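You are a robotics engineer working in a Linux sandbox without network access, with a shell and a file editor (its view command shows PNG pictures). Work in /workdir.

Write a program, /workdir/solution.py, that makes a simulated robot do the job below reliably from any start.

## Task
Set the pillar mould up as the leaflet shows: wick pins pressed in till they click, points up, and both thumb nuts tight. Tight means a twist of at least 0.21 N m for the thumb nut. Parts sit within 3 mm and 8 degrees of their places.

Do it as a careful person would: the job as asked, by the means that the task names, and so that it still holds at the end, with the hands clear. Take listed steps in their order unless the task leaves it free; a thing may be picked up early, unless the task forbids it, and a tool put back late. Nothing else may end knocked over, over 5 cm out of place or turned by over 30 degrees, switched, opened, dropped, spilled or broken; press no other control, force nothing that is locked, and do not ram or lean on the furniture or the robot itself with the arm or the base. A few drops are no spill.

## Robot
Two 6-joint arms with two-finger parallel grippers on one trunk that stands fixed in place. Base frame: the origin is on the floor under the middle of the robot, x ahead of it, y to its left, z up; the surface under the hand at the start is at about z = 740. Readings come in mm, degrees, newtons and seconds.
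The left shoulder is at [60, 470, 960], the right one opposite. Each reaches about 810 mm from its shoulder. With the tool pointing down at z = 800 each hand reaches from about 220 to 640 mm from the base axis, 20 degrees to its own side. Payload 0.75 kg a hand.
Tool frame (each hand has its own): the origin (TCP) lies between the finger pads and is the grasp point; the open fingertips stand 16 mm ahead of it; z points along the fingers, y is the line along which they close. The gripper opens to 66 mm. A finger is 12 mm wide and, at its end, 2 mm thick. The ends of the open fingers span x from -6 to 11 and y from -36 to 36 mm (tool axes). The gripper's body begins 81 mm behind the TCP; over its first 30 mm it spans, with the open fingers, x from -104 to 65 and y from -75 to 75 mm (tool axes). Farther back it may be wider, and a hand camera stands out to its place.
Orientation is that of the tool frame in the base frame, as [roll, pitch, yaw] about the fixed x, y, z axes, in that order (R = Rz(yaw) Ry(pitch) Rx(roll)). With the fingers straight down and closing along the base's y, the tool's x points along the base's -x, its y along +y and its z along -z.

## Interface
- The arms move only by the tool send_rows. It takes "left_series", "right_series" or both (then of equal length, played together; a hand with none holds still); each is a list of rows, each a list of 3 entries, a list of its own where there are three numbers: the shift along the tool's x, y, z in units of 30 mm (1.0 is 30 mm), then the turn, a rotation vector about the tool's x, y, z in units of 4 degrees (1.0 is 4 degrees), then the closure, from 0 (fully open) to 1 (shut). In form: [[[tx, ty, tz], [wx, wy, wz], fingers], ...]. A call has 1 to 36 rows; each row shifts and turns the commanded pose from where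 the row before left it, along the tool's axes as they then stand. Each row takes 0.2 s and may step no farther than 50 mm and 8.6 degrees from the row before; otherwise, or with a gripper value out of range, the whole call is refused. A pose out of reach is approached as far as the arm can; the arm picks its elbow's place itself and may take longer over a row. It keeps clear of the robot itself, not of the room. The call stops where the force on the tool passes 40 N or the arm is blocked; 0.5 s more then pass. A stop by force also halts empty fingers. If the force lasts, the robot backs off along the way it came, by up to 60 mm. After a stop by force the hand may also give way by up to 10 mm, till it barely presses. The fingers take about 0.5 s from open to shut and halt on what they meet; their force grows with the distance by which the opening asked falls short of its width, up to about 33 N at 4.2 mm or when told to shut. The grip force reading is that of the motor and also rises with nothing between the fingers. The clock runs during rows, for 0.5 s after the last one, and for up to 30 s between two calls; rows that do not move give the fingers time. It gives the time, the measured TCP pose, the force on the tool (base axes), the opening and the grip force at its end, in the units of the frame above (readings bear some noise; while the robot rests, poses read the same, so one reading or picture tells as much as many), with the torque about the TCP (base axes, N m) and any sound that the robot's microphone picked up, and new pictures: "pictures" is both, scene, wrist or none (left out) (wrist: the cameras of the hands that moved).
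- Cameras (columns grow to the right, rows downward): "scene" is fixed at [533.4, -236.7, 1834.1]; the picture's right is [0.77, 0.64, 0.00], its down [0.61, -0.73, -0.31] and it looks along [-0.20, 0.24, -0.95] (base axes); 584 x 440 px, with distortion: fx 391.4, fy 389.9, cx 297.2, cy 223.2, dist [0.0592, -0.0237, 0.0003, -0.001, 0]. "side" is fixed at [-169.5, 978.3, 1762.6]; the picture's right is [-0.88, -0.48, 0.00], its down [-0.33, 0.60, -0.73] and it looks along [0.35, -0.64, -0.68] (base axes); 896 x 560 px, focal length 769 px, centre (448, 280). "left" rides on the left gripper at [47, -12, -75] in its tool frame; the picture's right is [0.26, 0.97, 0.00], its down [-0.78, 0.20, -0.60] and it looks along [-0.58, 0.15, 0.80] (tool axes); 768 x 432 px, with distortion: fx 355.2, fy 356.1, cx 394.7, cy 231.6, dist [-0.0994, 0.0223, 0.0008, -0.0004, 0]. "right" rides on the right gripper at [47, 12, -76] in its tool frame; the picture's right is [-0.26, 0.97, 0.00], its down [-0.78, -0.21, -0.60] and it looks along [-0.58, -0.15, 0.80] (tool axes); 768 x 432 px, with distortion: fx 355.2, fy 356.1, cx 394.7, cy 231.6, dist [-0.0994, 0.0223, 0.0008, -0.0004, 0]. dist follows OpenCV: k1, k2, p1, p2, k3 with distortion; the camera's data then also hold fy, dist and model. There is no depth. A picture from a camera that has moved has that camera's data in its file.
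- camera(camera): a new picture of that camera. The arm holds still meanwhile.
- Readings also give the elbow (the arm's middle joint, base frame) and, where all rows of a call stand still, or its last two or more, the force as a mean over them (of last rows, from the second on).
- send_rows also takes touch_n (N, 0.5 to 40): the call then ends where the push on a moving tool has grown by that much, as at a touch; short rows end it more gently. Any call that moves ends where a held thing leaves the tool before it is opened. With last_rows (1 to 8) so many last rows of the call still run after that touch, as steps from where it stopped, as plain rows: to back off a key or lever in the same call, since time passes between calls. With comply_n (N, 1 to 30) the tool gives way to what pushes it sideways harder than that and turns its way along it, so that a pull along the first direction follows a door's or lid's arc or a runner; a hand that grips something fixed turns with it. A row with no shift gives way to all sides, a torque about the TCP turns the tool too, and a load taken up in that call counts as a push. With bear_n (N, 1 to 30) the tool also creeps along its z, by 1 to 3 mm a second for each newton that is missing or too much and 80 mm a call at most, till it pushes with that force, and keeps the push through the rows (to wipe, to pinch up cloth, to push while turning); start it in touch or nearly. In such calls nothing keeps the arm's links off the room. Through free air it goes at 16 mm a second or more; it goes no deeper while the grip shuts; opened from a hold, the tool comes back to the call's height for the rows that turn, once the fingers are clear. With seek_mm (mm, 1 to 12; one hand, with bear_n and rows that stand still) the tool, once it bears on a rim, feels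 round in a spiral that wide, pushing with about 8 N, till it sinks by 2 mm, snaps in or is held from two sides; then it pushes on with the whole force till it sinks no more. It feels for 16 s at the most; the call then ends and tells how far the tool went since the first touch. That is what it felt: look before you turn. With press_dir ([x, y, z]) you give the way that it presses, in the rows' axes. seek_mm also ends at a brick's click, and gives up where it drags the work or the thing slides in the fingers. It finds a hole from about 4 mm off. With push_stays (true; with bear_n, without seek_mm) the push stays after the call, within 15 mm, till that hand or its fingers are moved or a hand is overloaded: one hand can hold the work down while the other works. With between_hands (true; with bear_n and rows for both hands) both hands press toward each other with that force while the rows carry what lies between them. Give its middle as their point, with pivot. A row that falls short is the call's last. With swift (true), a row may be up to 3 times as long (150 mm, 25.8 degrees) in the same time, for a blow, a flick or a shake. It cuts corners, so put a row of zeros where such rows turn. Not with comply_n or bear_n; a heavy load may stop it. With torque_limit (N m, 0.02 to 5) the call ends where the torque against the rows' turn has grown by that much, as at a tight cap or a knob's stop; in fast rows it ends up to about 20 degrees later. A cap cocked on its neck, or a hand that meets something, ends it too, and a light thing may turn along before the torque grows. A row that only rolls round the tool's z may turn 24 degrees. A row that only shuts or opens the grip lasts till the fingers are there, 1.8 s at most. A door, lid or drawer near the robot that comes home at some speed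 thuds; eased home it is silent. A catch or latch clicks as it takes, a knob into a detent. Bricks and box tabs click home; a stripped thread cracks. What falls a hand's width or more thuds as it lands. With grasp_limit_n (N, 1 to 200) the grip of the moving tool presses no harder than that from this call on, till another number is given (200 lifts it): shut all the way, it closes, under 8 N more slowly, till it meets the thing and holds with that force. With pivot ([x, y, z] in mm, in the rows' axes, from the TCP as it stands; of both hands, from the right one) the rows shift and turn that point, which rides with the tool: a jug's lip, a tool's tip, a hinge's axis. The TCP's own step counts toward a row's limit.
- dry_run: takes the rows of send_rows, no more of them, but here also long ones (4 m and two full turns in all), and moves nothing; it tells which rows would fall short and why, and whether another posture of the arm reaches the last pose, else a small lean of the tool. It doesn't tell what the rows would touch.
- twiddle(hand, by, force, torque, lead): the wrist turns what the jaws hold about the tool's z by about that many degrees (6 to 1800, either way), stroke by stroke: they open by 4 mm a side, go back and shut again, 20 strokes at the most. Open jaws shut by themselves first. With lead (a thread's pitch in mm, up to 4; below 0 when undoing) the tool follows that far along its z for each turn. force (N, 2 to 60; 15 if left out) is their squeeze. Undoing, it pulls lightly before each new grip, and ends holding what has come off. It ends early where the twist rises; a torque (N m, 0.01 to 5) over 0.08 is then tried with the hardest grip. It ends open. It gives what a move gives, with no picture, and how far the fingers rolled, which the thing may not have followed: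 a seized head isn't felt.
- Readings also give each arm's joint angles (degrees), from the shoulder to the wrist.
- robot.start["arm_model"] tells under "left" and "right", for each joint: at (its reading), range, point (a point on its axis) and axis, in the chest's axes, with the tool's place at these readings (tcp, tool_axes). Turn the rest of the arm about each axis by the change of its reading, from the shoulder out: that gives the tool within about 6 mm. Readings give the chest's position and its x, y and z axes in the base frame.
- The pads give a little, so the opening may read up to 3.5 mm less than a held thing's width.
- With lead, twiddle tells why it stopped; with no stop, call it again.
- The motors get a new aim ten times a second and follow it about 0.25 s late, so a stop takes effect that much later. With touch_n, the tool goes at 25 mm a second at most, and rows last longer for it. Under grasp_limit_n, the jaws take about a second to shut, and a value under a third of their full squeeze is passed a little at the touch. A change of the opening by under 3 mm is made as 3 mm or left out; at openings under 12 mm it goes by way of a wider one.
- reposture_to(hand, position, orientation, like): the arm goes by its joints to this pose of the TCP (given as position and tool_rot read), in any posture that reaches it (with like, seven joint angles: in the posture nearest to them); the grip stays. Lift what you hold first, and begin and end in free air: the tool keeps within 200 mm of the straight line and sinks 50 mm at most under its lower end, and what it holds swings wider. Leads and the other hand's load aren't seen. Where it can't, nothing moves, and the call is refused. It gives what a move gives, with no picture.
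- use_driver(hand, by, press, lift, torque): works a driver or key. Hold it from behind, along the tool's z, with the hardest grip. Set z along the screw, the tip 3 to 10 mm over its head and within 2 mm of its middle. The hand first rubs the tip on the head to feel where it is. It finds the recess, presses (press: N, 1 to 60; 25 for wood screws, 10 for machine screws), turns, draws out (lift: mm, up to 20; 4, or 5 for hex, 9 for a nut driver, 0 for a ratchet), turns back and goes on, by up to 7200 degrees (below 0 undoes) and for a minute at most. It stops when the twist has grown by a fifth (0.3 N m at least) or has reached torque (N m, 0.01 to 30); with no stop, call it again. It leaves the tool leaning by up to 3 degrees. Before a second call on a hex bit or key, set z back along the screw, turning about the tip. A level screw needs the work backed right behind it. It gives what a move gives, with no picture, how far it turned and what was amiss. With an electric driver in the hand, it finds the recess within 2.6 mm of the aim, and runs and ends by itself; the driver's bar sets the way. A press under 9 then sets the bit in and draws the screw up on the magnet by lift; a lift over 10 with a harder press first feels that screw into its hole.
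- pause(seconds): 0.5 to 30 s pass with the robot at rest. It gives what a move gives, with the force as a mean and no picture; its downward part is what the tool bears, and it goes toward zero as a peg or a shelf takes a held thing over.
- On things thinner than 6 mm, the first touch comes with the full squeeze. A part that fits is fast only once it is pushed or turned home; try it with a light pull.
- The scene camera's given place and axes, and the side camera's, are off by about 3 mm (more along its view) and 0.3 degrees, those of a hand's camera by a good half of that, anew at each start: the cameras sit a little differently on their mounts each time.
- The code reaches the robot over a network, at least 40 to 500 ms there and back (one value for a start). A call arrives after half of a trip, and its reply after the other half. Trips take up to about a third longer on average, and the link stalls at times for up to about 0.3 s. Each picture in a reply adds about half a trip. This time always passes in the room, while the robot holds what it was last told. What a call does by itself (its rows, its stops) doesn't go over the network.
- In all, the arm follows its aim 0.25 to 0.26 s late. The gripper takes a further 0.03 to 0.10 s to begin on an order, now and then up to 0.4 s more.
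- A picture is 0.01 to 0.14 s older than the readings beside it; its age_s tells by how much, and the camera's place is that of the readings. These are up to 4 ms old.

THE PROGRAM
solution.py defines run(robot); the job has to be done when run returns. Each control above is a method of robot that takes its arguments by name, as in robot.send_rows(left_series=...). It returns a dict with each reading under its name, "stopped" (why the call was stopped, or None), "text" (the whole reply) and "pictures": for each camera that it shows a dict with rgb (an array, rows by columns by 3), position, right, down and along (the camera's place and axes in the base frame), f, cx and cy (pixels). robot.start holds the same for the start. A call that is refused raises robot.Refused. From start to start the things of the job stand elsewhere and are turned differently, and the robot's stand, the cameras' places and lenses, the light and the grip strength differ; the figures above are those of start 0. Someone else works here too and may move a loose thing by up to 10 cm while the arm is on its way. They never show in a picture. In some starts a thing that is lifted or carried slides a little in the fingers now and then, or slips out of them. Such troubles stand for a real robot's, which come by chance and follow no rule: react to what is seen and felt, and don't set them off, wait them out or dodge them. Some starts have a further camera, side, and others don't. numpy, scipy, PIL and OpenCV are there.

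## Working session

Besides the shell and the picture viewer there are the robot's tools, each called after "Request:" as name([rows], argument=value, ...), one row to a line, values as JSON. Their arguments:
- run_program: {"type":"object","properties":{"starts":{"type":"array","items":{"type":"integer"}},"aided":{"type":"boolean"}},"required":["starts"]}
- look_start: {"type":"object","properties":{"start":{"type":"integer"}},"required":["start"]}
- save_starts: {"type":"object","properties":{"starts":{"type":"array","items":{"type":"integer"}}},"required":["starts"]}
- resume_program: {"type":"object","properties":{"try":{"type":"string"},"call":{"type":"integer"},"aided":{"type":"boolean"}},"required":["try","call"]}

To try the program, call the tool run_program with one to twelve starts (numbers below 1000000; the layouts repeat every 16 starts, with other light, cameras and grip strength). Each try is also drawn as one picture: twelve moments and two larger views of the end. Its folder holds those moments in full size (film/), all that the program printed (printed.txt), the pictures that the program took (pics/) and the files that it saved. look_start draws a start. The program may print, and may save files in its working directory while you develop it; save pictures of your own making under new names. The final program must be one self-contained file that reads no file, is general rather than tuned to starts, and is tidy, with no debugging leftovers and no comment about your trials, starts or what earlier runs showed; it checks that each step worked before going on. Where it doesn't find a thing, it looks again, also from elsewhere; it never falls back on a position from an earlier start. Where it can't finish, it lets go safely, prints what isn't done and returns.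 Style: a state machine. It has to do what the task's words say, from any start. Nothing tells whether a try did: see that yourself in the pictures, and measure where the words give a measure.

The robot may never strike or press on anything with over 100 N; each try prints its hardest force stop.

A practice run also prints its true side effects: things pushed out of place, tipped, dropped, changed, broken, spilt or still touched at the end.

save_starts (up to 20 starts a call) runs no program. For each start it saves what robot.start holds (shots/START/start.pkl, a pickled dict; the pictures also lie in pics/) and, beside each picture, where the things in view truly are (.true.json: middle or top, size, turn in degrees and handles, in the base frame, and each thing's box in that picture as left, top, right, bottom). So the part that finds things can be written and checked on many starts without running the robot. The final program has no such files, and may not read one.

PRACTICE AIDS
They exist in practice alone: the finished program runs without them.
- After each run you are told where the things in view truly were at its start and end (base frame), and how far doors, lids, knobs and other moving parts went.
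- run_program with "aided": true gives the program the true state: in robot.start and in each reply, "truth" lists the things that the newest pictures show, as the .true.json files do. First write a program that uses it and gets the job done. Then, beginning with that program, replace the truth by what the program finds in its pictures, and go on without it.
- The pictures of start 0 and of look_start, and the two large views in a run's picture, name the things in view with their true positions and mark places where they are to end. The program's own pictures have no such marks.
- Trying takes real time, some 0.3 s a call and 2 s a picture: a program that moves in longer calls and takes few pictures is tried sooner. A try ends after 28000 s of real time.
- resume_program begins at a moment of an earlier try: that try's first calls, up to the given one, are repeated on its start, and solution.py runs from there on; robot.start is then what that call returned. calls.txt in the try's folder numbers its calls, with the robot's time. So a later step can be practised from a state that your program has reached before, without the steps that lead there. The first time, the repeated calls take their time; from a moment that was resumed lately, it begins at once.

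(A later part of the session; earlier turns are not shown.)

```bash
cd /workdir && cat src/60_skills.py
```

```text
# ---------------------------------------------------------------- picking, placing, pulling and tightening

TILTS = (0, 5, 10, 15, 20, 25, 30, 35, 40, 45)
LOOK_HEIGHT, NEAREST, FARTHEST = 45.0, 200.0, 850.0
TIGHT, TIGHT_ENOUGH = 0.42, 0.33


def rest_pose(arm, swing=0.0):
    return pose(arm.shoulder + 175 * heading(swing * arm.mirror) + (0, 0, 100), pointing(swing * arm.mirror))


def pinch(height, yaw, tilt):
    """The tool's pose when the middle of its pads is at this height on the z axis."""
    axes = pointing(yaw, tilt)
    return pose(np.array([0, 0, height]) - axes @ (2, 0, 8), axes)


def jaw_gap(width):
    return min(width + 22, FULL_OPENING)


class Move:
    """How an arm carries a thing. The tool's poses in the thing's frame: before the grip, after it, and at the goal."""

    def __init__(self, arm, thing, take, held, leave):
        self.arm, self.thing, self.take, self.held = arm, thing, take, held
        self.spin = leave @ inv(held)


class Hands:
    """What the two arms can do with the things in the room."""

    def __init__(self, robot):
        self.robot, self.room, self.views = robot, Room(), []
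        self.arms = self.left, self.right = Arm(robot, "left"), Arm(robot, "right")

    def park(self, arm, swing=0.0):
        if norm(arm.tool[:3, 3] - rest_pose(arm, swing)[:3, 3]) > 60:
            self.room.travel(arm, rest_pose(arm, swing))

    def travel(self, arm, goal):
        self.park(self.left if arm is self.right else self.right)
        self.room.travel(arm, goal)

    def nearest_arms(self, point):
        return sorted(self.arms, key=lambda arm: norm(point[:2] - arm.shoulder[:2]))

    def best_yaw(self, arm, thing, place, tilt, opening, lift, skew=0.0):
        """The tool's best yaw for holding the thing at place, clear of the others and in reach up to lift, or None."""
        options, jaws, part = [], fingers(opening), thing.model
        for yaw in np.arange(30 if part is TUBES["hexagonal"] else 0, 360, part.period):
            tool = place @ pinch(part.grip - 8, yaw + skew, tilt)
            if arm.reaches(tool, 2) and arm.reaches(raised(tool, lift), 1.5):
                space = min(self.room.clearance(arm, raised(tool, up), jaws, [thing])
                            for up in (max(24 - part.grip, 0), lift / 2, lift))
                if space > 1:
                    options.append((60 / np.clip(space, 1, 20) + (arm.solve(tool)[5] / 70) ** 2, yaw))
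        return min(options)[1] if options else None

    def takes(self, arm, thing, tilts):
        """Ways to take a thing, as (yaw, tilt, skew), the most upright first. A tube turns by skew as the jaws shut."""
        skews = {90: (0, 10, -10, 20, -20), 60: (0, 8, -8)}.get(thing.model.period, (0,))
        for tilt in tilts:
            for skew in skews if tilt > 40 else (0,):
                yaw = self.best_yaw(arm, thing, levelled(thing.place), tilt, jaw_gap(thing.model.width), LOOK_HEIGHT, skew)
                if yaw is not None:
                    yield yaw, tilt, skew
                    break

    def plan(self, arm, thing, takes, goal, lift):
        """The first of the takes that also lets the arm bring the thing down to goal from lift above it, or None."""
        height = thing.model.grip - 8
        for yaw, tilt, skew in takes:
            last = self.best_yaw(arm, thing, goal, tilt, thing.model.width + 10, lift)
            if last is not None:
                return Move(arm, thing, pinch(height, yaw + skew, tilt), pinch(height, yaw, tilt), pinch(height, last, tilt))
        return None

    def sight(self, arm, thing, view=None):
        """Finds a thing near its known place with the hand's camera."""
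        view = view or arm.look()
        if thing.model is PIN:
            covers, prior = self.room.covers(view, arm, thing), inv(view.place) @ thing.place
            start = sweep(view, prior, PIN.marks, covers, 4, pixels=2.0)
            fit = fit_outline(view, start, PIN.marks, covers, prior, (1.5, 1.5, 1, 2, 2, 0.01), (9, 6, 4, 2.5), pose((0, 0, 26)))
            if fit.good():
                thing.place = view.place @ fit.pose
                return
        elif self.room.sight(view, arm, thing):
            return
        raise Trouble("the %s is not where it was" % thing.model.name)

    def viewpoints(self, arm, target):
        """Poses of the tool from which its camera looks at a point, each from another side."""
        for swing, tilts in ((0, (15, 30, 45)), (-40, (-10, 5, 20, 35)), (-85, (15, 0, 30)), (40, (20, 5, 35)), (85, (-10, 5, 20))):
            for share, tilt, distance in itertools.product((1, 0.8, 0.6, 0.4, 0.2), tilts, (300, 360, 430)):
                axes = pointing(bearing(target - arm.shoulder) + swing * share, tilt)
                goal = pose(target - axes @ (unit((-0.4, -0.11 * arm.mirror, 0.9)) * distance + arm.mount[:3, 3]), axes)
                if (goal[2, 3] > TABLE + 125 and arm.reaches(goal, 3)
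                        and self.room.clearance(arm, goal, fingers(FULL_OPENING), [arm.load], arm.cargo) > 45):
                    yield goal
                    break

    def inspect(self, thing, arm, **how):
        """Goes to see a thing whole, from elsewhere if need be. Tells whether it was found."""
        for goal in itertools.islice(self.viewpoints(arm, thing.position + (0, 0, 30)), 2):
            self.travel(arm, goal)
            self.views.append(arm.look())
            if self.room.sight(self.views[-1], arm, thing, share=thing.model.plainness, **how):
                return True
        return False

    def overview(self, swing=0.0):
        """A picture of the fixed camera, with the arms out of its way."""
        for arm in self.arms:
            self.park(arm, swing)
        self.views.append(View(self.robot.camera(camera="scene")["pictures"]["scene"], self.left.bulk() + self.right.bulk()))
        return self.views[-1]

    def search(self, thing):
        """Goes to the places where the recent views show something like the thing, till it is found."""
        alike = [other for other in self.room.inventory if PATCHES.get(other.model) == PATCHES.get(thing.model) and not other.carrier]
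        tried = []
        while not thing.known:
            places = [place for place in Chart(self.views, self.room.things).candidates(thing.model, 0.2)
                      if place[0, 3] > NEAREST and all(norm(place[:2, 3] - spot) > 25 for spot in tried)
                      and any(norm((place[:3, 3] - arm.shoulder)[:2]) < FARTHEST for arm in self.arms)]
            if not places or len(tried) > 6:
                raise Trouble("the %s was not found" % thing.model.name)
            tried.append(places[0][:2, 3])
            arm = self.nearest_arms(tried[-1])[0]
            for goal in itertools.islice(self.viewpoints(arm, apply(places[0], (0, 0, 40))), 1):
                self.travel(arm, goal)
                self.views.append(arm.look())
                self.room.identify(self.views[-1], arm, alike, places[0])

    def back_off(self, arm):
        """Lifts a hand clear of the work. It keeps hold of its load, and lets go of anything else."""
        if arm.tool[2, 3] < TABLE + 230:
            arm.press(arm.tool, 0)
            if not arm.load:
                arm.grip(max(arm.opening + 12 * (arm.closure == 1), 20))
            rises = [rise for rise in range(10, 70, 10) if arm.reaches(raised(arm.tool, rise), 1)]
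            arm.glide(raised(arm.tool, max(rises, default=0)), 6)

    def check_hold(self, arm, view, backdrop=True):
        """Finds how the load sits between the fingers. A pin's swing shows only against a plain backdrop."""
        prior, pads = inv(arm.mount) @ arm.hold, inv(arm.hold) @ pose((2, 0, 10), rot((90, 0, 0)))
        if arm.load.model is PIN:
            fit = fit_held_pin(view, prior, pads, pin_end(view, prior) if backdrop else None)
        else:
            fit = fit_between_pads(view, prior, pads, arm.load.model.marks, self.room.covers(view, arm, arm.load), 2)
        if fit.good(0.5, 15):
            arm.hold = arm.mount @ fit.pose
        return fit

    def pick(self, move):
        arm, thing, part = move.arm, move.thing, move.thing.model
        arm.grip(FULL_OPENING)
        self.travel(arm, raised(levelled(thing.place) @ move.take, LOOK_HEIGHT))
        view = arm.look()
        if part is PIN:
            self.sight(arm, thing.carrier, view)
        self.sight(arm, thing, view)
        arm.closure = 1 - jaw_gap(part.width) / FULL_OPENING
        above = raised(levelled(thing.place) @ move.take, 28)
        arm.glide(above, 8)
        arm.settle(above, across=1.5, along=3)
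        self.sight(arm, thing)
        arm.glide(raised(thing.place @ move.take, 3), 6)
        arm.settle(thing.place @ move.take, across=0.8, along=1.0)
        arm.grip(0)
        if not arm.holds(part.width):
            raise Trouble("the fingers missed the %s" % part.name)
        arm.load = thing
        arm.hold = from_twist(twist_of(inv(arm.tool) @ thing.place @ move.take) * (1, 0, 1, 0, 1, 0)) @ inv(move.held)
        arm.glide(pose(thing.place[:3, 2] * part.lift) @ arm.tool, 5)

    def let_go(self, arm, rise):
        width = arm.load.model.width
        arm.press(arm.tool, 0)
        arm.grip(width + 10)
        arm.glide(raised(arm.tool, rise), 8)

    def set_down(self, arm, spot):
        thing = arm.load
        self.travel(arm, raised(spot, 35) @ inv(arm.hold))
        self.check_hold(arm, arm.look())
        goal = spot @ inv(arm.hold)
        arm.glide(raised(goal, 8), 6)
        arm.settle(raised(goal, 8), across=3, along=2)
        arm.glide(raised(goal, 2 if thing.model is WASHER else 0), 2, False)
        arm.press(goal, 1)
        thing.put(at_height(levelled(arm.tool @ arm.hold), TABLE))
        self.let_go(arm, 35)
        self.sight(arm, thing)

    def hover(self, arm, base, seat):
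        """Holds the load over its seat, and finds both."""
        def goal():
            tool = base.place @ seat @ inv(arm.hold)
            return raised(tool, part.hover(-np.degrees(np.arcsin(tool[2, 0]))))

        part = arm.load.model
        self.travel(arm, goal())
        for _ in range(4):
            view = arm.look()
            self.check_hold(arm, view)
            self.sight(arm, base, view)
            if norm(((goal() - arm.tool) @ arm.hold)[:3, 3] * (1, 1, 0.3)) < (3 if part is PIN else 8):
                break
            arm.glide(goal(), 6)
            arm.settle(goal(), arm.hold[:3, 3], 2, 4)

    def enter(self, arm, door):
        """Brings the load's foot to door and on through it to its seat. Tells whether it got there."""
        part, foot, goal = arm.load.model, arm.hold[:3, 3], door @ inv(arm.hold)
        arm.clicked = False
        arm.glide(arm.swung(goal, foot, door[2, 3] + 7), 3)
        arm.line_up(goal, foot, part.leeway / 3, 0.2 if part is BAR else 0.8)
        arm.follow([arm.solve(arm.swung(arm.tool, foot, door[2, 3] + height)) for height in (2, 0, -1.5)], False)
        arm.glide(raised(goal, -4 if part is PIN else -7), 2, False)
        if part is PIN:
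            return self.click(arm, goal)
        if arm.tool[2, 3] > goal[2, 3] - 3.5:
            return False
        home = at_height(arm.tool, goal[2, 3] - part.entry)
        arm.glide(raised(home, 2.5 if part is WASHER else 0.5), 3, False)
        return arm.tool[2, 3] < home[2, 3] + 6

    def click(self, arm, door):
        """Presses a pin home. It is pressed hard only once it is in its bore, where it cannot swing away."""
        over = arm.tool
        for force, depth in ((1, 0), (2, 1), (3, 1.3), (4, 2), (6, 2), (8, 2), (10, 2), (12, 2)):
            if not arm.clicked and depth < door[2, 3] - arm.tool[2, 3] < 20:
                arm.press(over, force)
        return arm.clicked

    def fit(self, arm, base, seat):
        """Sets the load on its seat on the base."""
        part = arm.load.model
        for offset in ((0, 0), (0, 0), (1, 0), (-1, 0), (0, 0), (0, 1), (0, -1)):
            self.hover(arm, base, seat)
            shift, hold = pose(rot_z(yaw_of(arm.tool)) @ (*offset, 0) * part.leeway), arm.hold
            arm.glide(raised(shift @ base.place @ seat, part.entry + 16) @ inv(hold), 6)
            view = arm.look()
            self.check_hold(arm, view, backdrop=False)
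            if norm(arm.hold[:3, 3] - hold[:3, 3]) < 1.5:
                arm.hold = hold
            elif part is PIN:
                continue
            self.room.sight(view, arm, base, radius=0, slack=(0.7, 0.7, 0.3, 0.05, 0.05, 0.2))
            if self.enter(arm, raised(shift @ base.place @ seat, part.entry)):
                arm.load.put(seat, base)
                self.let_go(arm, max(POST_TOP - seat[2, 3] - part.grip + 25, 30))
                return
            arm.glide(at_height(arm.tool @ arm.hold, TABLE + seat[2, 3] + part.entry + 20) @ inv(arm.hold), 5)
        raise Trouble("the %s would not go on" % part.name)

    def pull(self, base, post, direction, length):
        """Slides the base by one of its posts, with a pad behind the post where that can be done."""
        def path(height, yaw, tilt):
            return [stand_pose(pulled(stand_of(base), post, direction, part)[0]) @ pose((post, 0, 0)) @ pinch(height, yaw, tilt)
                    for part in np.linspace(0, length + 3, int(length / 7) + 2)]

        nuts = [nut for nut in self.room.of(NUT) if nut.carrier is base and abs(nut.seat[0, 3] - post) < 10]
        handles = [(nuts[0].seat[2, 3] + 9, NUT.width)] if nuts else [(78, 17.8), (129, 8)]
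        options, force = [], unit(heading(direction) * (1, 0.4, 0))
        for arm, (height, width), tilt, yaw in itertools.product(self.arms, handles, (0, 15, 30, 45), range(0, 360, 15)):
            tools, rise = path(height, yaw, tilt), POST_TOP + 25 - height
            checks = [raised(tools[0], rise), raised(tools[-1], rise), tools[0], tools[len(tools) // 2], tools[-1]]
            if all(arm.reaches(tool, 2) for tool in checks) and np.ptp([arm.solve(tool)[5] for tool in checks]) < 150:
                jaws, riders = fingers(width + 18), [thing for thing in self.room.things if base in (thing, thing.carrier)]
                space = min(self.room.clearance(arm, tools[0], jaws, [base] + nuts),
                            *(self.room.clearance(arm, tool, jaws, riders) - 10 for tool in checks))
                if space > 2:
                    cost = tilt / 20 + height / 50 + (arm.solve(checks[3])[5] / 110) ** 2 + 10 / min(space, 10)
                    options.append((cost + 5 * (force @ heading(yaw)) ** 2, arm, width, rise, (height, yaw, tilt)))
        if not options:
            return False
        _, arm, width, rise, grasp = min(options, key=lambda option: option[0])
        arm.grip(FULL_OPENING)
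        self.travel(arm, raised(path(*grasp)[0], rise))
        self.sight(arm, base)
        tools, tool_base = path(*grasp), inv(path(*grasp)[0]) @ base.place
        arm.grip(width + 18)
        arm.settle(raised(tools[0], rise), across=2.5, along=5)
        arm.glide(raised(tools[0], 2), 8)
        arm.settle(tools[0], across=1.2, along=2)
        arm.grip(0)
        for first in range(1, len(tools), 6):
            if not arm.holds(width) or norm(arm.tool[:3, 3] - tools[first - 1][:3, 3]) > 16:
                break
            arm.follow([arm.solve(tool) for tool in tools[first:first + 6]], False)
            base.place = at_height(levelled(arm.tool @ tool_base), TABLE)
        arm.press(arm.tool, 0)
        arm.grip(width + 18)
        arm.glide(raised(arm.tool, rise), 8)
        arm.grip(FULL_OPENING)
        if not self.inspect(base, arm, radius=16, turns=range(-24, 25, 2), pivot=pose((post, 0, 0))):
            raise Trouble("the base is not where it was pulled to")
        return True

    def free_roll(self, arm, nut):
        """The longest run of tool poses round a nut that is in reach and clear, in the clockwise order."""
        tools = [levelled(nut.place) @ pose((0, 0, NUT.grip), pointing(yaw)) for yaw in range(0, 360, 10)]
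        tools.sort(key=lambda tool: arm.mirror * arm.solve(tool)[5])
        riders = [thing for thing in self.room.things if nut.carrier in (thing, thing.carrier)]
        runs = itertools.groupby(tools, lambda tool: arm.reaches(raised(tool, 30), 1.5) and abs(arm.solve(tool)[5]) < 158
                                 and self.room.clearance(arm, tool, [], riders) > 20)
        return max([list(run) for clear, run in runs if clear], key=len, default=[])

    def tighten(self, arm, nut):
        """Screws a nut down, stroke by stroke, till the wrist bears the twist that is wanted."""
        tools = self.free_roll(arm, nut)
        stroke, axes = 10.0 * (len(tools) - 1), tools[0][:3, :3]
        arm.grip(FULL_OPENING)
        self.travel(arm, raised(tools[0], 30))
        view = arm.look()
        self.room.sight(view, arm, nut.carrier)
        self.sight(arm, nut, view)
        arm.grip(NUT.width + 14)
        goal = pose(nut.position + (0, 0, NUT.grip + 1), axes)
        arm.glide(raised(goal, 3), 6)
        arm.settle(goal)
        first = arm.joints[5]
        for _ in range(int(3600 / stroke)):
            arm.grip(0)
            if not arm.holds(NUT.width):
                raise Trouble("the fingers missed the thumb nut")
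            arm.press(arm.tool, 1)
            free = arm.roll(stroke - 20, 10, torque_limit=0.15)
            twists = [0, arm.twist]
            while (not free or twists[1] > 0.15) and min(twists[-2:]) < TIGHT and arm.mirror * (arm.joints[5] - first) < stroke:
                arm.roll(2, 1.1)
                twists.append(arm.twist)
            arm.press(arm.tool, 0)
            arm.grip(NUT.width + 14)
            if min(twists[-2:]) >= TIGHT or min(twists[-8:]) >= TIGHT_ENOUGH:
                arm.glide(raised(arm.tool, 35), 8)
                nut.put(at_height(nut.seat, NUT_HOME), nut.carrier)
                return
            arm.roll(arm.mirror * (first - arm.joints[5]), 23)
        raise Trouble("the thumb nut did not get tight")

    def calibrate(self, arm, base):
        """Looks at the base from several sides, to learn how far the arm's readings are off."""
        mounts, sightings, rough = [], [], base.place
        for goal in list(self.viewpoints(arm, base.position + (0, 0, 30))):
            self.travel(arm, goal)
            view = arm.look()
            mounts += [fit.pose for fit in [fit_mount(view, arm.mount)] if fit.good()]
            if mounts:
                arm.mount = inv(pose(np.median(mounts, axis=0)[:3, 3], mounts[0][:3, :3]))
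            covers, prior, fits = self.room.covers(view, arm, base), inv(arm.tool @ arm.mount) @ base.place, []
            for turn in (0,) if sightings else (0, 180):
                start = sweep(view, prior, BASE.marks[:3], covers, *((15, (0,)) if sightings else (60, turn + np.arange(-8, 9, 4))))
                fits.append(fit_outline(view, start, BASE.marks, covers, start, (30, 30, 10, 3, 3, 5), (20, 12, 7, 4, 2.5)))
            fit = max(fits, key=lambda fit: fit.only((0, 2)).share)
            if fit.good(0.75, 100) and fit.only((0, 2)).good(0.7):
                sightings.append((arm.joints, fit))
                self.views += [view] * (len(sightings) > 2)
                if abs(wrap(yaw_of(view.place @ fit.pose) - yaw_of(rough))) > 90:
                    rough = rough @ pose(rotation=rot_z(180))
                arm.offsets, base.place = solve_offsets(arm, sightings, rough)
        return len(sightings) >= 3
```

```bash
cd /workdir && cat src/55_plan.py src/80_job.py
```

```text
# ---------------------------------------------------------------- where the base has to stand

TRAIL = 250.0
FOOTPRINT = np.vstack([box(np.linspace(-145, 145, 11), (-45, 45), [0]), box((-145, 145), (-15, 15), [0])])[:, :2]


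class Site:
    """A place on the base that takes a part or, with no part given, where a nut is to be tightened."""

    def __init__(self, part, x, z):
        self.part, self.seat, self.done = part, pose((x, 0, z)), False


def leaflet_steps():
    return [[Site(PIN, x, PLATE_TOP) for x in SEAT_X.values()],
            [Site(TUBES[kind], x, PLATE_TOP) for kind, x in SEAT_X.items()],
            [Site(BAR, 0, SHOULDER)],
            [Site(WASHER, x, SHOULDER + BAR.height) for x in POST_X],
            [Site(NUT, x, NUT_START) for x in POST_X],
            [Site(None, x, NUT_START) for x in POST_X]]


def spots(stands, points):
    """Where points (x, y) of the base lie, for each of its stands (x, y, yaw)."""
    turned = np.exp(1j * np.radians(stands[:, 2:])) * (np.asarray(points) @ (1, 1j))
    return stands[:, None, :2] + np.stack([turned.real, turned.imag], -1)


def stand_of(base):
    return np.array([[*base.position[:2], yaw_of(base.place)]])


def stand_pose(stand):
    return pose((stand[0], stand[1], TABLE), rot_z(stand[2]))


def within_reach(arm, points, height, tilt=0.0, askew=0.0, spare=0.0):
    """Which points (x, y) the tool gets to, when it leans by tilt along a line askew to the arm."""
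    distance, back = np.linalg.norm(points - arm.shoulder[:2], axis=-1), HAND * np.sin(np.radians(tilt))
    rise = height + HAND * np.cos(np.radians(tilt)) - arm.shoulder[2]
    return distance ** 2 + back ** 2 - 2 * distance * back * np.abs(np.cos(np.radians(askew))) + rise ** 2 < (ARM_SPAN - spare) ** 2


class FloorMap:
    """Distance from the given things and from the bounds of the room's things, for points of the table."""

    def __init__(self, room, things):
        self.space = np.minimum(MAP_POINTS[..., :2] - room.bounds[0], room.bounds[1] - MAP_POINTS[..., :2]).min(2) + 10
        for thing in things:
            outline = Shape(np.vstack([thing.model.solids[0].corners * (1, 1, 0) + (0, 0, z) for z in (-500, 500)]))
            self.space = np.minimum(self.space, outline.distance(apply(inv(levelled(thing.place)), MAP_POINTS)))

    def __call__(self, points):
        index = np.clip(((points - MAP_CORNER) / MAP_CELL + 0.5).astype(int), 0, np.array(MAP_SIZE) - 1)
        return self.space[index[..., 0], index[..., 1]]


def beside_base(stands, points):
    """Distance from the base's plate, of a point for each stand or of many points for one stand."""
    local = ((points[..., :2] - stands[:, :2]) @ (1, 1j)) * np.exp(-1j * np.radians(stands[:, 2]))
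    return np.hypot(np.maximum(np.abs(local.real) - 145, 0), np.maximum(np.abs(local.imag) - 45, 0))


def pulled(stands, post, direction, length):
    """Stands after a straight pull at a post, in a direction from its outward axis. The base trails behind."""
    outward = stands[:, 2] + 90 - 90 * np.sign(post)
    rest = 2 * np.degrees(np.arctan(np.tan(np.radians(direction) / 2) * np.exp(-length / TRAIL)))
    first, along, last = (np.exp(1j * np.radians(outward + angle)) for angle in (0, direction, direction - rest))
    shift = np.abs(post) * (first - last) + length * along
    return stands + np.c_[shift.real, shift.imag, np.broadcast_to(direction - rest, len(stands))]


class StandPlanner:
    """Searches for pulls at the posts that bring the open sites into reach of the arms that serve them."""

    def __init__(self, room, arms, steps):
        self.room, self.arms, self.steps = room, arms, steps
        self.start = stand_of(room.base)
        self.floor = FloorMap(room, room.of(BLOCK, BOARD, LEAFLET))
        self.loose = [thing for thing in room.things if isinstance(thing.model, Part) and not thing.carrier]

    def ease(self, stands, site, spare=0.0):
        """How well a site can be served at each stand: 0 if not at all, 1 with an upright tool."""
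        part = site.part or NUT
        points = spots(stands, [site.seat[:2, 3]])[:, 0]
        height = TABLE + site.seat[2, 3] + part.grip
        sources = np.array([thing.position[:2] for thing in self.room.spare(part)]).reshape(-1, 2)
        ease = np.zeros(len(stands))
        for arm in self.arms:
            handy = not site.part or np.all((sources[:, 1] * arm.mirror < 0) | within_reach(arm, sources, TABLE + 120))
            away = points - arm.shoulder[:2]
            askew = np.degrees(np.arctan2(away[:, 1], away[:, 0])) - stands[:, 2] if part is BAR else 0
            for tilt in np.arange(0, part.tilt + 1 if site.part else 1, 5):
                worth = (1 - tilt / 100) * (1 if handy else 0 if part is PIN else 0.4)
                ease = np.maximum(ease, worth * within_reach(arm, points, height + part.hover(tilt), tilt, askew, spare))
        return ease

    def worth(self, stands, spare):
        total, open_way = np.zeros(len(stands)), np.ones(len(stands), bool)
        for step in self.steps:
            eases = np.array([self.ease(stands, site, spare) for site in step])
            total += open_way * eases.sum(0)
            open_way &= eases.all(0)
        return total

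    def headroom(self, stands, post):
        """Distance of a post from the leaflet, at the height of the gripper's body."""
        points = np.c_[spots(stands, [(post, 0)])[:, 0], np.full(len(stands), TABLE + 170)]
        return LEAFLET.solids[0].distance(apply(inv(self.room.leaflet.place), points))

    def graspable(self, stands, post):
        points = spots(stands, [(post, 0)])[:, 0]
        return np.array([within_reach(arm, points, TABLE + POST_TOP + 35, 35) for arm in self.arms]).T & (self.headroom(stands, post) > 70)[:, None]

    def grazed(self, stands):
        """A bit for each loose thing that is in the base's way."""
        bits = np.zeros(len(stands), int)
        for number, thing in enumerate(self.loose):
            needed = min(0.6 * thing.model.width + 18, beside_base(self.start, thing.position)[0] - 3)
            bits |= (beside_base(stands, thing.position) < needed) << number
        return bits

    def spread(self, stands, grazed):
        """Every stand after one more pull, as rows of x, y, yaw, grazed things, parent, post, direction, length."""
        margin, found = min(15, self.floor(spots(self.start, FOOTPRINT)).min() - 4), [np.zeros((0, 8))]
        for post in POST_X:
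            parents, directions = (grid.ravel() for grid in np.meshgrid(np.arange(len(stands)), np.arange(-120, 121, 15)))
            hands, bits = self.graspable(stands, post)[parents], grazed[parents]
            for length in range(15, 250, 15):
                alive = hands.any(1)
                parents, directions, hands, bits = parents[alive], directions[alive], hands[alive], bits[alive]
                after = pulled(stands[parents], post, directions, length)
                hands &= self.graspable(after, post) & (self.floor(spots(after, FOOTPRINT)).min(1) > margin)[:, None]
                bits |= self.grazed(after)
                found.append(np.c_[after, bits, parents, np.full(len(bits), post), directions, np.full(len(bits), length)][hands.any(1)])
        return np.vstack(found)

    def search(self, depth=4, beam=2500):
        """The best pulls (post, direction, length), and the loose things that stand in their way."""
        stands, grazed, costs, plans = self.start, np.zeros(1, int), np.zeros(1), [[]]
        best, limit = (self.worth(stands, 0)[0], [], 0), sum(len(step) for step in self.steps)
        tolls = np.array([0.5 * bin(bits).count("1") for bits in range(1 << len(self.loose))])
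        for _ in range(depth):
            rows = self.spread(stands, grazed) if limit - costs.min() - 0.3 > best[0] else []
            if not len(rows):
                break
            cost = costs[rows[:, 4].astype(int)] + 0.3 + rows[:, 7] / 2000 + 0.1 * (rows[:, 6] / 120) ** 4
            cost += 0.1 * np.clip(1 - self.floor(spots(rows[:, :3], FOOTPRINT)).min(1) / 35, 0, 1)
            burden = cost + tolls[rows[:, 3].astype(int)]
            score = (self.worth(rows[:, :3], 4) + self.worth(rows[:, :3], 14)) / 2 - burden
            order = np.argsort(-score)
            cells = np.c_[rows[order, :2] // 15, rows[order, 2] % 360 // 8] @ (1, 200, 40000)
            keep = order[np.sort(np.unique(cells, return_index=True)[1])]
            keep = np.r_[keep[:beam // 2], keep[beam // 2::2 * len(keep) // beam + 1]]
            plans = [plans[int(row[4])] + [tuple(row[5:])] for row in rows[keep]]
            stands, grazed, costs = rows[keep, :3], rows[keep, 3].astype(int), cost[keep]
            if score[keep[0]] > best[0]:
                best = (score[keep[0]], plans[0], grazed[0])
        return best[1], [thing for number, thing in enumerate(self.loose) if best[2] >> number & 1]

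    def track(self, pulls):
        """The stands that the base passes through."""
        stands = self.start
        for post, direction, length in pulls:
            stands = np.vstack([stands] + [pulled(stands[-1:], post, direction, part) for part in np.linspace(0, length, 12)[1:]])
        return stands


# ---------------------------------------------------------------- the job

MOST_TROUBLES = 5


class State(enum.Enum):
    SURVEY, CALIBRATE, SEARCH, CHOOSE, PULL, PICK, FIT, SET_DOWN, TIGHTEN, RECOVER, FINISH, DONE = range(12)


class Job:
    """The state machine. Each state is a method of the same name that returns the next state."""

    def __init__(self, robot):
        self.robot, self.hands, self.steps = robot, Hands(robot), leaflet_steps()
        self.room, self.base = self.hands.room, self.hands.room.base
        self.site = self.move = self.spot = self.next_pull = None
        self.choices_left, self.troubles, self.calibrated = 60, 0, False

    def run(self):
        state = State.SURVEY
        while state is not State.DONE:
            try:
                state = getattr(self, state.name.lower())()
            except (Trouble, self.robot.Refused) as trouble:
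                print("%s: %s" % (state.name.lower(), trouble))
                self.troubles += 1
                state = State.DONE if state is State.FINISH else State.RECOVER if self.troubles < MOST_TROUBLES else State.FINISH

    def overview(self):
        """The arms stand elsewhere after each trouble, so that they do not hide a thing twice."""
        return self.hands.overview((0, 40, 80)[self.troubles % 3])

    def survey(self):
        view, large = self.overview(), (self.room.leaflet, self.base, self.room.board, self.room.block)
        for thing in large:
            thing.put(None)
        for thing in large:
            places = leaflet_candidates(view) if thing.model is LEAFLET else Chart([view], self.room.things).candidates(thing.model, 0.45)
            if not places:
                raise Trouble("the %s was not found" % thing.model.name)
            thing.put(places[0])
        return State.CALIBRATE

    def calibrate(self):
        for arm in self.hands.arms:
            if not self.hands.calibrate(arm, self.base):
                raise Trouble("the %s camera did not find the base" % arm.side)
        self.calibrated = True
        for holder in (self.room.board, self.room.block):
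            self.look_again(holder)
        return State.SEARCH

    def look_again(self, thing):
        if not self.hands.inspect(thing, self.hands.nearest_arms(thing.position)[0], radius=28, turns=range(-15, 16, 3)):
            thing.put(None)

    def search(self):
        if not all(thing.known for thing in self.room.inventory):
            view = self.overview()
            for thing in self.room.inventory:
                self.hands.search(thing)
            if self.room.bounds is None:
                self.room.bounds = table_bounds(view, self.room.things)
        self.hands.views.clear()
        return State.CHOOSE

    def open_steps(self):
        """The open sites of the steps that are done at one stand of the base."""
        steps = [[site for site in step if not site.done] for step in self.steps]
        return list(filter(None, steps[:2])) or list(filter(None, steps[2:]))

    def choose(self):
        steps = self.open_steps()
        self.choices_left -= 1
        if not steps or self.choices_left < 0:
            return State.FINISH
        if self.move and self.move.arm.load:
            return State.FIT if self.site else State.SET_DOWN
        self.move, planner = None, StandPlanner(self.room, self.hands.arms, steps)
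        pulls, in_the_way = planner.search()
        track = planner.track(pulls)
        if in_the_way:
            return self.relay(in_the_way, track)
        if pulls:
            self.next_pull = pulls[0]
            return State.PULL
        sites = [site for site in steps[0] if planner.ease(track, site)[0]] or steps[0]
        if not sites[0].part:
            self.site = sites[0]
            return State.TIGHTEN
        for tilt, self.site in itertools.product(TILTS, sites):
            goal = self.base.place @ self.site.seat
            for thing, arm in itertools.product(self.room.spare(self.site.part), self.hands.arms):
                if tilt <= thing.model.tilt + 15:
                    self.move = self.hands.plan(arm, thing, self.hands.takes(arm, thing, [tilt]), goal, thing.model.hover(tilt))
                    if self.move:
                        return State.PICK
        return self.relay([thing for site in sites for thing in self.room.spare(site.part) if thing.model is not PIN], track)

    def relay(self, things, track):
        """Plans to set one of the things down, off the base's track and handy for the arm that is to fit it."""
        self.site = None
        for thing in things:
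            part = thing.model
            site = next(site for step in self.steps for site in step if site.part is part and not site.done)
            fitter = self.hands.nearest_arms(spots(track[-1:], [site.seat[:2, 3]])[0, 0])[0]
            floor = FloorMap(self.room, [other for other in self.room.things if not other.carrier and other is not thing])
            stands = box(np.arange(200, 700, 20), np.arange(-600, 601, 20), np.arange(0, part.period, 30))
            outline = spots(stands, part.cloud[::len(part.cloud) // 24, :2])
            space = np.min([floor(outline).min(1)] + [beside_base(stand[None], outline).min(1) for stand in track], axis=0)
            score = np.minimum(space, 60) - np.linalg.norm(stands[:, :2] - thing.position[:2], axis=1) / 15
            usable = (space > 18) & within_reach(fitter, stands[:, :2], TABLE + 130, spare=15)
            takes = {arm: list(self.hands.takes(arm, thing, (0, 10, 20, 30, 40, 50, 60, 70)))[:4] for arm in self.hands.arms}
            for stand in stands[usable][np.argsort(-score[usable])][:150]:
                for arm in self.hands.nearest_arms(thing.position):
                    self.spot, self.move = stand_pose(stand), self.hands.plan(arm, thing, takes[arm], stand_pose(stand), 35)
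                    if self.move and self.hands.best_yaw(fitter, thing, self.spot, 0, FULL_OPENING, LOOK_HEIGHT) is not None:
                        return State.PICK
        raise Trouble("no way to go on was found")

    def pull(self):
        post, direction, length = self.next_pull
        if not any(self.hands.pull(self.base, post, direction, length * share) for share in (1, 0.7, 0.4)):
            raise Trouble("the base's post is out of reach")
        return State.CHOOSE

    def pick(self):
        self.hands.pick(self.move)
        return State.FIT if self.site else State.SET_DOWN

    def fit(self):
        self.hands.fit(self.move.arm, self.base, self.site.seat @ self.move.spin)
        self.site.done = True
        return State.CHOOSE

    def set_down(self):
        self.hands.set_down(self.move.arm, self.spot @ self.move.spin)
        return State.CHOOSE

    def tighten(self):
        nut = min((nut for nut in self.room.of(NUT) if nut.carrier is self.base), key=lambda nut: norm(nut.seat[:3, 3] - self.site.seat[:3, 3]))
        arms = [arm for arm in self.hands.nearest_arms(nut.position) if len(self.hands.free_roll(arm, nut)) > 8]
        if not arms:
            raise Trouble("no hand can turn the thumb nut")
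        self.hands.tighten(arms[0], nut)
        self.site.done = True
        return State.CHOOSE

    def recover(self):
        """Lifts the hands clear, and looks again for the things that the step was about."""
        if not self.calibrated:
            return State.SURVEY
        for arm in self.hands.arms:
            if arm.load and not arm.holds(arm.load.model.width):
                arm.load = None
                return State.FINISH
            self.hands.back_off(arm)
        sought = [self.move.thing.carrier or self.move.thing] if self.move and not self.move.arm.load else [self.base]
        for thing in sought:
            if thing.known:
                self.look_again(thing)
        return State.SEARCH

    def finish(self):
        left = [site.part.name if site.part else "tightening" for step in self.steps for site in step if not site.done]
        print("Not done: " + ", ".join(left) if left else "The mould is set up.")
        for arm in self.hands.arms:
            self.hands.park(arm)
        return State.DONE


def run(robot):
    Job(robot).run()
```

```bash
cd /workdir && cat src/45_survey.py src/50_calibrate.py build.py dev/x_log.py dev/s.sh dev/g.sh dev/f.py dev/sub.py
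```

```text
# ---------------------------------------------------------------- finding things anywhere on the table

MAP_CORNER, MAP_CELL, MAP_SIZE = np.array([140.0, -680.0]), 4.0, (210, 340)
MAP_POINTS = np.moveaxis(np.indices(MAP_SIZE + (1,))[..., 0], 0, -1) * MAP_CELL + (*MAP_CORNER, TABLE)
COLOUR_TESTS = {RED: ((1, -1, 0), 0.35, 0.6), BLUE: ((-1, 0, 1), 0.6, 1.0), WOOD: ((1, 0, -1), 0.12, 0.28),
                YELLOW: ((0, 1, -1), 0.5, 0.75), DARK: ((-0.33, -0.33, -0.33), 0.15, 0.7)}
PATCHES = {BASE: [(DARK, (0, 0, 17), (145, 45))] + [(RED, (x, 0, 28), (18, 18)) for x in SEAT_X.values()],
           BOARD: [(WOOD, (0, -30, 12), (110, 45)), (BLUE, (0, 45, 34), (138, 11))],
           BLOCK: [(WOOD, (0, 0, z), (80, 25)) for z in (0, 34)],
           **{tube: [(DARK, (0, 0, z), (20, 20)) for z in (10, 85, 85)] for tube in TUBES.values()}}


def blot(size, point_sets):
    """A picture that is 1 except within and just round the hulls of some sets of pixels."""
    mask = np.ones(size, np.uint8)
    for points in point_sets:
        cv2.fillConvexPoly(mask, cv2.convexHull(points.round().astype(np.int32)), 0)
    return cv2.erode(mask, np.ones((7, 7)))


class Chart:
    """Where some views show which colour, with the known things left out."""

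    def __init__(self, views, known):
        self.views, self.shades, self.masks = [], [], []
        solids = [apply(thing.place, solid.corners) for thing in known for solid in thing.model.solids]
        self.free = blot(MAP_SIZE, [((corners[:, :2] - MAP_CORNER) / MAP_CELL)[:, ::-1] for corners in solids])
        for view in views:
            pixels = self.pixels(view, 0)[45:140, 30:310]
            if view.shows(pixels).sum() > 500:
                table = np.percentile(view.colours(pixels[view.shows(pixels)]), 65, axis=0)
                self.views.append(view)
                self.shades.append(np.log((cv2.GaussianBlur(view.rgb, (0, 0), 0.8) + 5) / (table + 5)).astype(np.float32))
                outlines = [view.project(apply(inv(view.place), corners)) for corners in solids + view.robot_parts]
                self.masks.append(np.where(blot(view.rgb.shape[:2], outlines), 1, np.nan))

    @staticmethod
    def pixels(view, height):
        return view.project(apply(inv(view.place), MAP_POINTS + (0, 0, height))).astype(np.float32)

    def layer(self, colour, height):
        """For each cell, how surely all views that see it show the colour at that height."""
        weights, low, high = COLOUR_TESTS[colour]
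        layers = [cv2.remap(np.clip((shade @ weights - low) / (high - low), 0, 1) * mask, self.pixels(view, height), None,
                            cv2.INTER_LINEAR, borderValue=np.nan) for view, shade, mask in zip(self.views, self.shades, self.masks)]
        return np.nan_to_num(np.fmin.reduce(layers)).astype(np.float32)

    def candidates(self, model, least):
        """Places where the model's coloured patches stand out from what is round them, the plainest first."""
        patches = PATCHES[model]
        layers = [self.layer(colour, middle[2]) for colour, middle, _ in patches]
        line = np.arange(-int(model.radius / MAP_CELL) - 4, int(model.radius / MAP_CELL) + 5) * MAP_CELL
        yaws, scores = np.arange(0, model.period if np.ptp(patches[0][2]) else 1, 3), []
        for yaw in yaws:
            points, score = (box(line, line, [0]) @ rot_z(yaw)).reshape(len(line), len(line), 3), 0
            for layer, (_, middle, half) in zip(layers, patches):
                outside = (np.abs(points - middle)[..., :2] - half).max(-1)
                inner, outer = outside <= 0, np.abs(outside - 10) <= 5
                score += cv2.filter2D(layer, -1, inner / inner.sum() - outer / outer.sum()) / len(patches)
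            scores.append(score)
        best = np.max(scores, 0) * self.free
        peaks = np.argwhere((best > least) & (best == cv2.dilate(best, np.ones((15, 15)))))
        return [pose(MAP_POINTS[i, j], rot_z(yaws[np.argmax([score[i, j] for score in scores])]))
                for i, j in sorted(peaks, key=lambda peak: -best[tuple(peak)])]


def leaflet_candidates(view):
    """Places that suit the leaflet, which stands beyond the work with its page towards the robot."""
    guess = inv(view.place) @ pose((750, 0, TABLE), rot_z(-90))
    start = sweep(view, guess, LEAFLET.marks, [], 300, range(-36, 37, 3))
    fit = fit_outline(view, start, LEAFLET.marks, [], start, (10, 10, 5, 2, 0.5, 3))
    return [at_height(levelled(view.place @ fit.pose), TABLE)] * fit.good(0.5, 60)


def table_bounds(view, things):
    """The part of the table that can be used: from where things stand out to the first line across the picture."""
    def spare(first, last, outward, most):
        steps = np.arange(2, max(most, 12), 2.0)
        points = np.linspace((*first, TABLE), (*last, TABLE), 60) + steps[:, None, None] * outward
        pixels = view.project(apply(inv(view.place), points))
        colours = view.colours(pixels, 0.8)
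        change = np.abs(colours[4:] - colours[:-4]).sum(2) + 99 * ~view.shows(pixels[4:])
        return steps[2 + np.argmax(np.r_[np.median(change, axis=1) > 10, True])]

    corners = np.vstack([apply(thing.place, thing.model.solids[0].corners)[:, :2] for thing in things])
    (near, right), (far, left) = corners.min(0), corners.max(0)
    return np.array([(near - spare((near, right), (near, left), -X_AXIS, 65), right - spare((near, right), (far, right), -Y_AXIS, 550 + right)),
                     (far, left + spare((near, left), (far, left), Y_AXIS, 550 - left))])


# ---------------------------------------------------------------- calibration

OFFSET_SPREAD = np.array([1.0, 0.5, 0.5, 3.0, 2.0, 4.0])


def fit_mount(view, mount):
    """The camera's pose in the tool, corrected so that the open fingers stand where the picture shows them."""
    cam_tool, parts = inv(mount), fingers(FULL_OPENING)
    start = sweep(view, cam_tool, parts[:2], [(cam_tool, part) for part in parts[2:]], 7)
    return fit_outline(view, start, parts[:2], [(start, part) for part in parts[2:]], cam_tool,
                       (3, 3, 3, 0.01, 0.01, 0.01), (20, 12, 7, 4, 2.5))


def solve_offsets(arm, sightings, rough):
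    """Joint offsets that make all sightings (joints, fit) of a thing agree, and that thing's place."""
    floor = np.diag([0.4, 0.4, 0.4, 0.1, 0.1, 0.1]) ** 2
    weights = [np.linalg.cholesky(np.linalg.inv(fit.spread + floor)).T for _, fit in sightings]

    def place(values):
        return rough @ pose(values[6:9], rot_z(values[9]))

    def misses(values):
        seen = [arm.forward(joints + values[:6]) @ arm.mount @ fit.pose for joints, fit in sightings]
        return np.concatenate([weight @ twist_of(inv(one) @ place(values)) for weight, one in zip(weights, seen)]
                              + [values / np.r_[OFFSET_SPREAD, 5, 5, 1.5, 1.5]])

    values = least_squares(misses, np.r_[arm.offsets, np.zeros(4)], loss="soft_l1", f_scale=2).x
    return values[:6], place(values)
import glob,sys
s=''.join(open(f).read() for f in sorted(glob.glob('/workdir/src/*.py')))
for f in sys.argv[1:]: s+='\n\n'+open('/workdir/dev/'+f+'.py').read()
open('/workdir/solution.py','w').write(s); compile(s,'solution.py','exec'); print(len(s.splitlines()),'lines')
import pickle,sys,time
np.set_printoptions(suppress=True,linewidth=200,precision=2)
_LOG=open('log.txt','w'); _N=[0]; _STATE={'truth':None}
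def note(*a): print(_N[0],*a,file=_LOG,flush=True)
def _chain():
    f=sys._getframe(2); n=[]
    while f and f.f_code.co_name!='run': n.append(f.f_code.co_name); f=f.f_back
    return '<'.join([x for x in n if x not in('send','send_rows','follow','wrapped')][:3])
class Spy:
    def __init__(s,robot): s.r=robot; s.start=robot.start; s.Refused=robot.Refused; s.n=0
    def __getattr__(s,name):
        def call(**kw):
            r=getattr(s.r,name)(**kw); _N[0]+=1
            if r.get('truth'): _STATE['truth']=r['truth']
            if name=='camera' and kw['camera']=='scene': pickle.dump(r['pictures']['scene'],open('scene.pkl' if _N[0]<9 else 'scene_%04d.pkl'%_N[0],'wb'))
            if name=='camera': note('camera',kw['camera'],_chain()); return r
            side=kw.get('hand') or ('left' if 'left_series' in kw else 'right')
            extra=[l for l in r['text'].split('\n') if l and not l.startswith(('t:','left_','right_','chest','picture','truth','stops so')) and 'joints allow' not in l]
            note(_chain(),side[0],'t%.0f'%r['t'],np.array(r[side+'_position']),'F',np.array(r[side+'_wrist_force']).round(),'T',r[side+'_wrist_torque'][2],'w',r[side+'_gripper_width'],int(r[side+'_finger_force']),' | '.join(extra)[:300])
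            return r
        return call
_fit=fit_outline
def _draw(view,f,shapes,covers):
    if not hasattr(view,'im'): view.im=cv2.resize(view.rgb[:,:,::-1].astype(np.uint8),None,fx=2,fy=2,interpolation=cv2.INTER_CUBIC); view.n=_N[0]
    for p in (Outline(view,f.pose,shapes,covers,4).pixels+0.5)*2-0.5: cv2.circle(view.im,(int(round(p[0])),int(round(p[1]))),1,(0,255,0) if f.share>0.6 else (255,0,255),-1)
    cv2.imwrite('fit_%04d.jpg'%view.n,view.im[::-1,::-1],[cv2.IMWRITE_JPEG_QUALITY,85])
def fit_outline(view,start,shapes,covers,prior,*a,**k):
    f=_fit(view,start,shapes,covers,prior,*a,**k); who=sys._getframe(1).f_code.co_name; f.shapes,f.covers=shapes,covers
    if who not in('sight','calibrate') or view.size[0]!=768: return f
    th=sys._getframe(1).f_locals.get('thing')
    note('   fit',th.model.name if th else who,'%.2f'%f.share,f.count,'d',twist_of(inv(prior)@f.pose).round(1)); _draw(view,f,shapes,covers)
    return f
_ch=Hands.check_hold
def _check_hold(s,arm,view,*a,**k):
    h=arm.hold; pickle.dump(dict(rgb=cv2.imencode('.png',view.rgb.astype(np.uint8))[1],focal=view.focal,middle=view.middle,dist=view.dist,mount=arm.mount,hold=h,opening=arm.opening,name=arm.load.model.name,tool=arm.tool),open('hold_%04d.pkl'%_N[0],'wb'))
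    f=_ch(s,arm,view,*a,**k); _draw(view,Fit(inv(arm.mount)@arm.hold,f.hits),PIN_ENDS if arm.load.model is PIN else f.shapes,f.covers); g=(0,0,arm.load.model.grip-8)
    note('   hold',arm.load.model.name,'%.2f'%f.share,f.count,'slid',(apply(arm.hold,g)-apply(h,g)).round(1),rotvec(arm.hold[:3,:3]@h[:3,:3].T).round(1)); return f
Hands.check_hold=_check_hold
def tru(name,near=None):
    T=[t for t in _STATE['truth'] or [] if name in t['name']]
    if near is not None: T=sorted(T,key=lambda t:norm(np.array(t['centre'][:2])-near[:2]))[:1]
    return [(t['centre'],t['yaw'],t['tilt']) for t in T]
def _traced(cls,name,show):
    f=getattr(cls,name)
    def wrapped(s,*a,**k):
        r=f(s,*a,**k); note('##',name,*show(s,r,*a)); return r
    setattr(cls,name,wrapped)
def _tilt(g): return round(float(np.degrees(np.arccos(-g[2,2]))))
_traced(Job,'choose',lambda s,r:(r.name,s.next_pull and np.array(s.next_pull)) if r.name=='PULL' else (r.name,s.move.arm.side,s.move.thing.model.name,'tilt',_tilt(s.move.take),s.site.seat[0,3] if s.site else s.spot[:2,3]) if r.name=='PICK' else (r.name,))
_traced(Hands,'enter',lambda s,r,arm,door:(arm.load.model.name,r,'tilt',_tilt(arm.tool),rot_z(-yaw_of(arm.tool))@((arm.tool@arm.hold)[:3,3]-door[:3,3])))
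_traced(Hands,'pull',lambda s,r,base,*a:(r,base.position,'%.1f'%yaw_of(base.place),tru('base')))
_traced(Job,'search',lambda s,r:(s.room.bounds.round().tolist(),[(t.model.name[:5],*np.r_[t.position[:2],yaw_of(t.place)].round().astype(int).tolist()) for t in s.room.things if not t.carrier]))
_traced(Hands,'calibrate',lambda s,r,arm,base:(arm.side,r,arm.offsets))
_traced(Hands,'tighten',lambda s,r,arm,nut:(arm.side,))
_print=print
def print(*a,**k):
    _print(*a,**k)
    if not k: note('## !!',*a)
def run(robot):
    Job(Spy(robot)).run()
#!/bin/bash
# s.sh RUN : one-paragraph summary of each run folder matching RUN
for d in $(ls -d /workdir/runs/$1*); do echo -n "$(basename $d): "; grep "##" $d/log.txt | python3 -c "
import sys,re
o=[]
for l in sys.stdin:
    n,_,k,*r=l.split(); r=' '.join(r)
    if k=='enter': o.append(n+':'+r.replace('wick ','').replace('bridge ','').replace('thumb ','')[:3]+('+' if 'True' in r else '-')+(lambda t:t if int(t)>4 else '')(re.search(r'tilt (\d+)',r)[1]))
    elif k=='pull': o.append(n+':P')
    elif k=='tighten': o.append(n+':T'+r.split()[-1]*(len(r.split())>1))
    elif k=='set_down': o.append(n+':down')
    elif k=='!!': o.append('['+n+' '+r[:60].replace(' is not where it was','?')+']')
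print(*o)"; done
#!/bin/bash
# g.sh RUN from to : compact log lines
f=$(ls -d /workdir/runs/*$1 | tail -1)/log.txt
awk -v a=$2 -v b=$3 '$1>=a && $1<=b' $f | grep -v " camera " | sed -E 's/ +/ /g; s/\[ /[/g; s/\. / /g; s/\.\]/]/g; s/ t[0-9]+//' | cut -c1-${4:-170}
# f.py run cols scale x,y,w,h n n n ... : crops of fit overlays (upright, 2x)
import sys,cv2,glob,os,numpy as np
run,cols,sc,box,*ns=sys.argv[1:]; cols=int(cols); sc=float(sc); x,y,w,h=map(int,box.split(',')) if ',' in box else (0,0,1536,864)
d=sorted(glob.glob(f'/workdir/runs/*{run}'))[-1]; ims=[]
if os.path.exists('/workdir/tmp/a.png'): os.remove('/workdir/tmp/a.png')
for n in ns:
    im=cv2.imread(f'{d}/fit_{int(n):04d}.jpg')[y:y+h,x:x+w]; im=cv2.resize(im,None,fx=sc,fy=sc,interpolation=cv2.INTER_AREA if sc<1 else cv2.INTER_CUBIC)
    cv2.putText(im,n,(4,16),0,0.55,(0,255,255),1); ims.append(im)
H,W=ims[0].shape[:2]; M=np.zeros(((len(ims)+cols-1)//cols*H,cols*W,3),np.uint8)
for k,i in enumerate(ims): M[k//cols*H:k//cols*H+H,k%cols*W:k%cols*W+W]=i
cv2.imwrite('/workdir/tmp/a.png',M)
def sub(f,a,b):
    f='/workdir/'+f; s=open(f).read(); assert s.count(a)==1,(f,a,s.count(a)); open(f,'w').write(s.replace(a,b))
def cut(f,a,b,new):
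    f='/workdir/'+f; s=open(f).read(); assert s.count(a)==1,(f,a,s.count(a)); i=s.index(a); j=s.index(b,i) if b else len(s); open(f,'w').write(s[:i]+new+s[j:])
```

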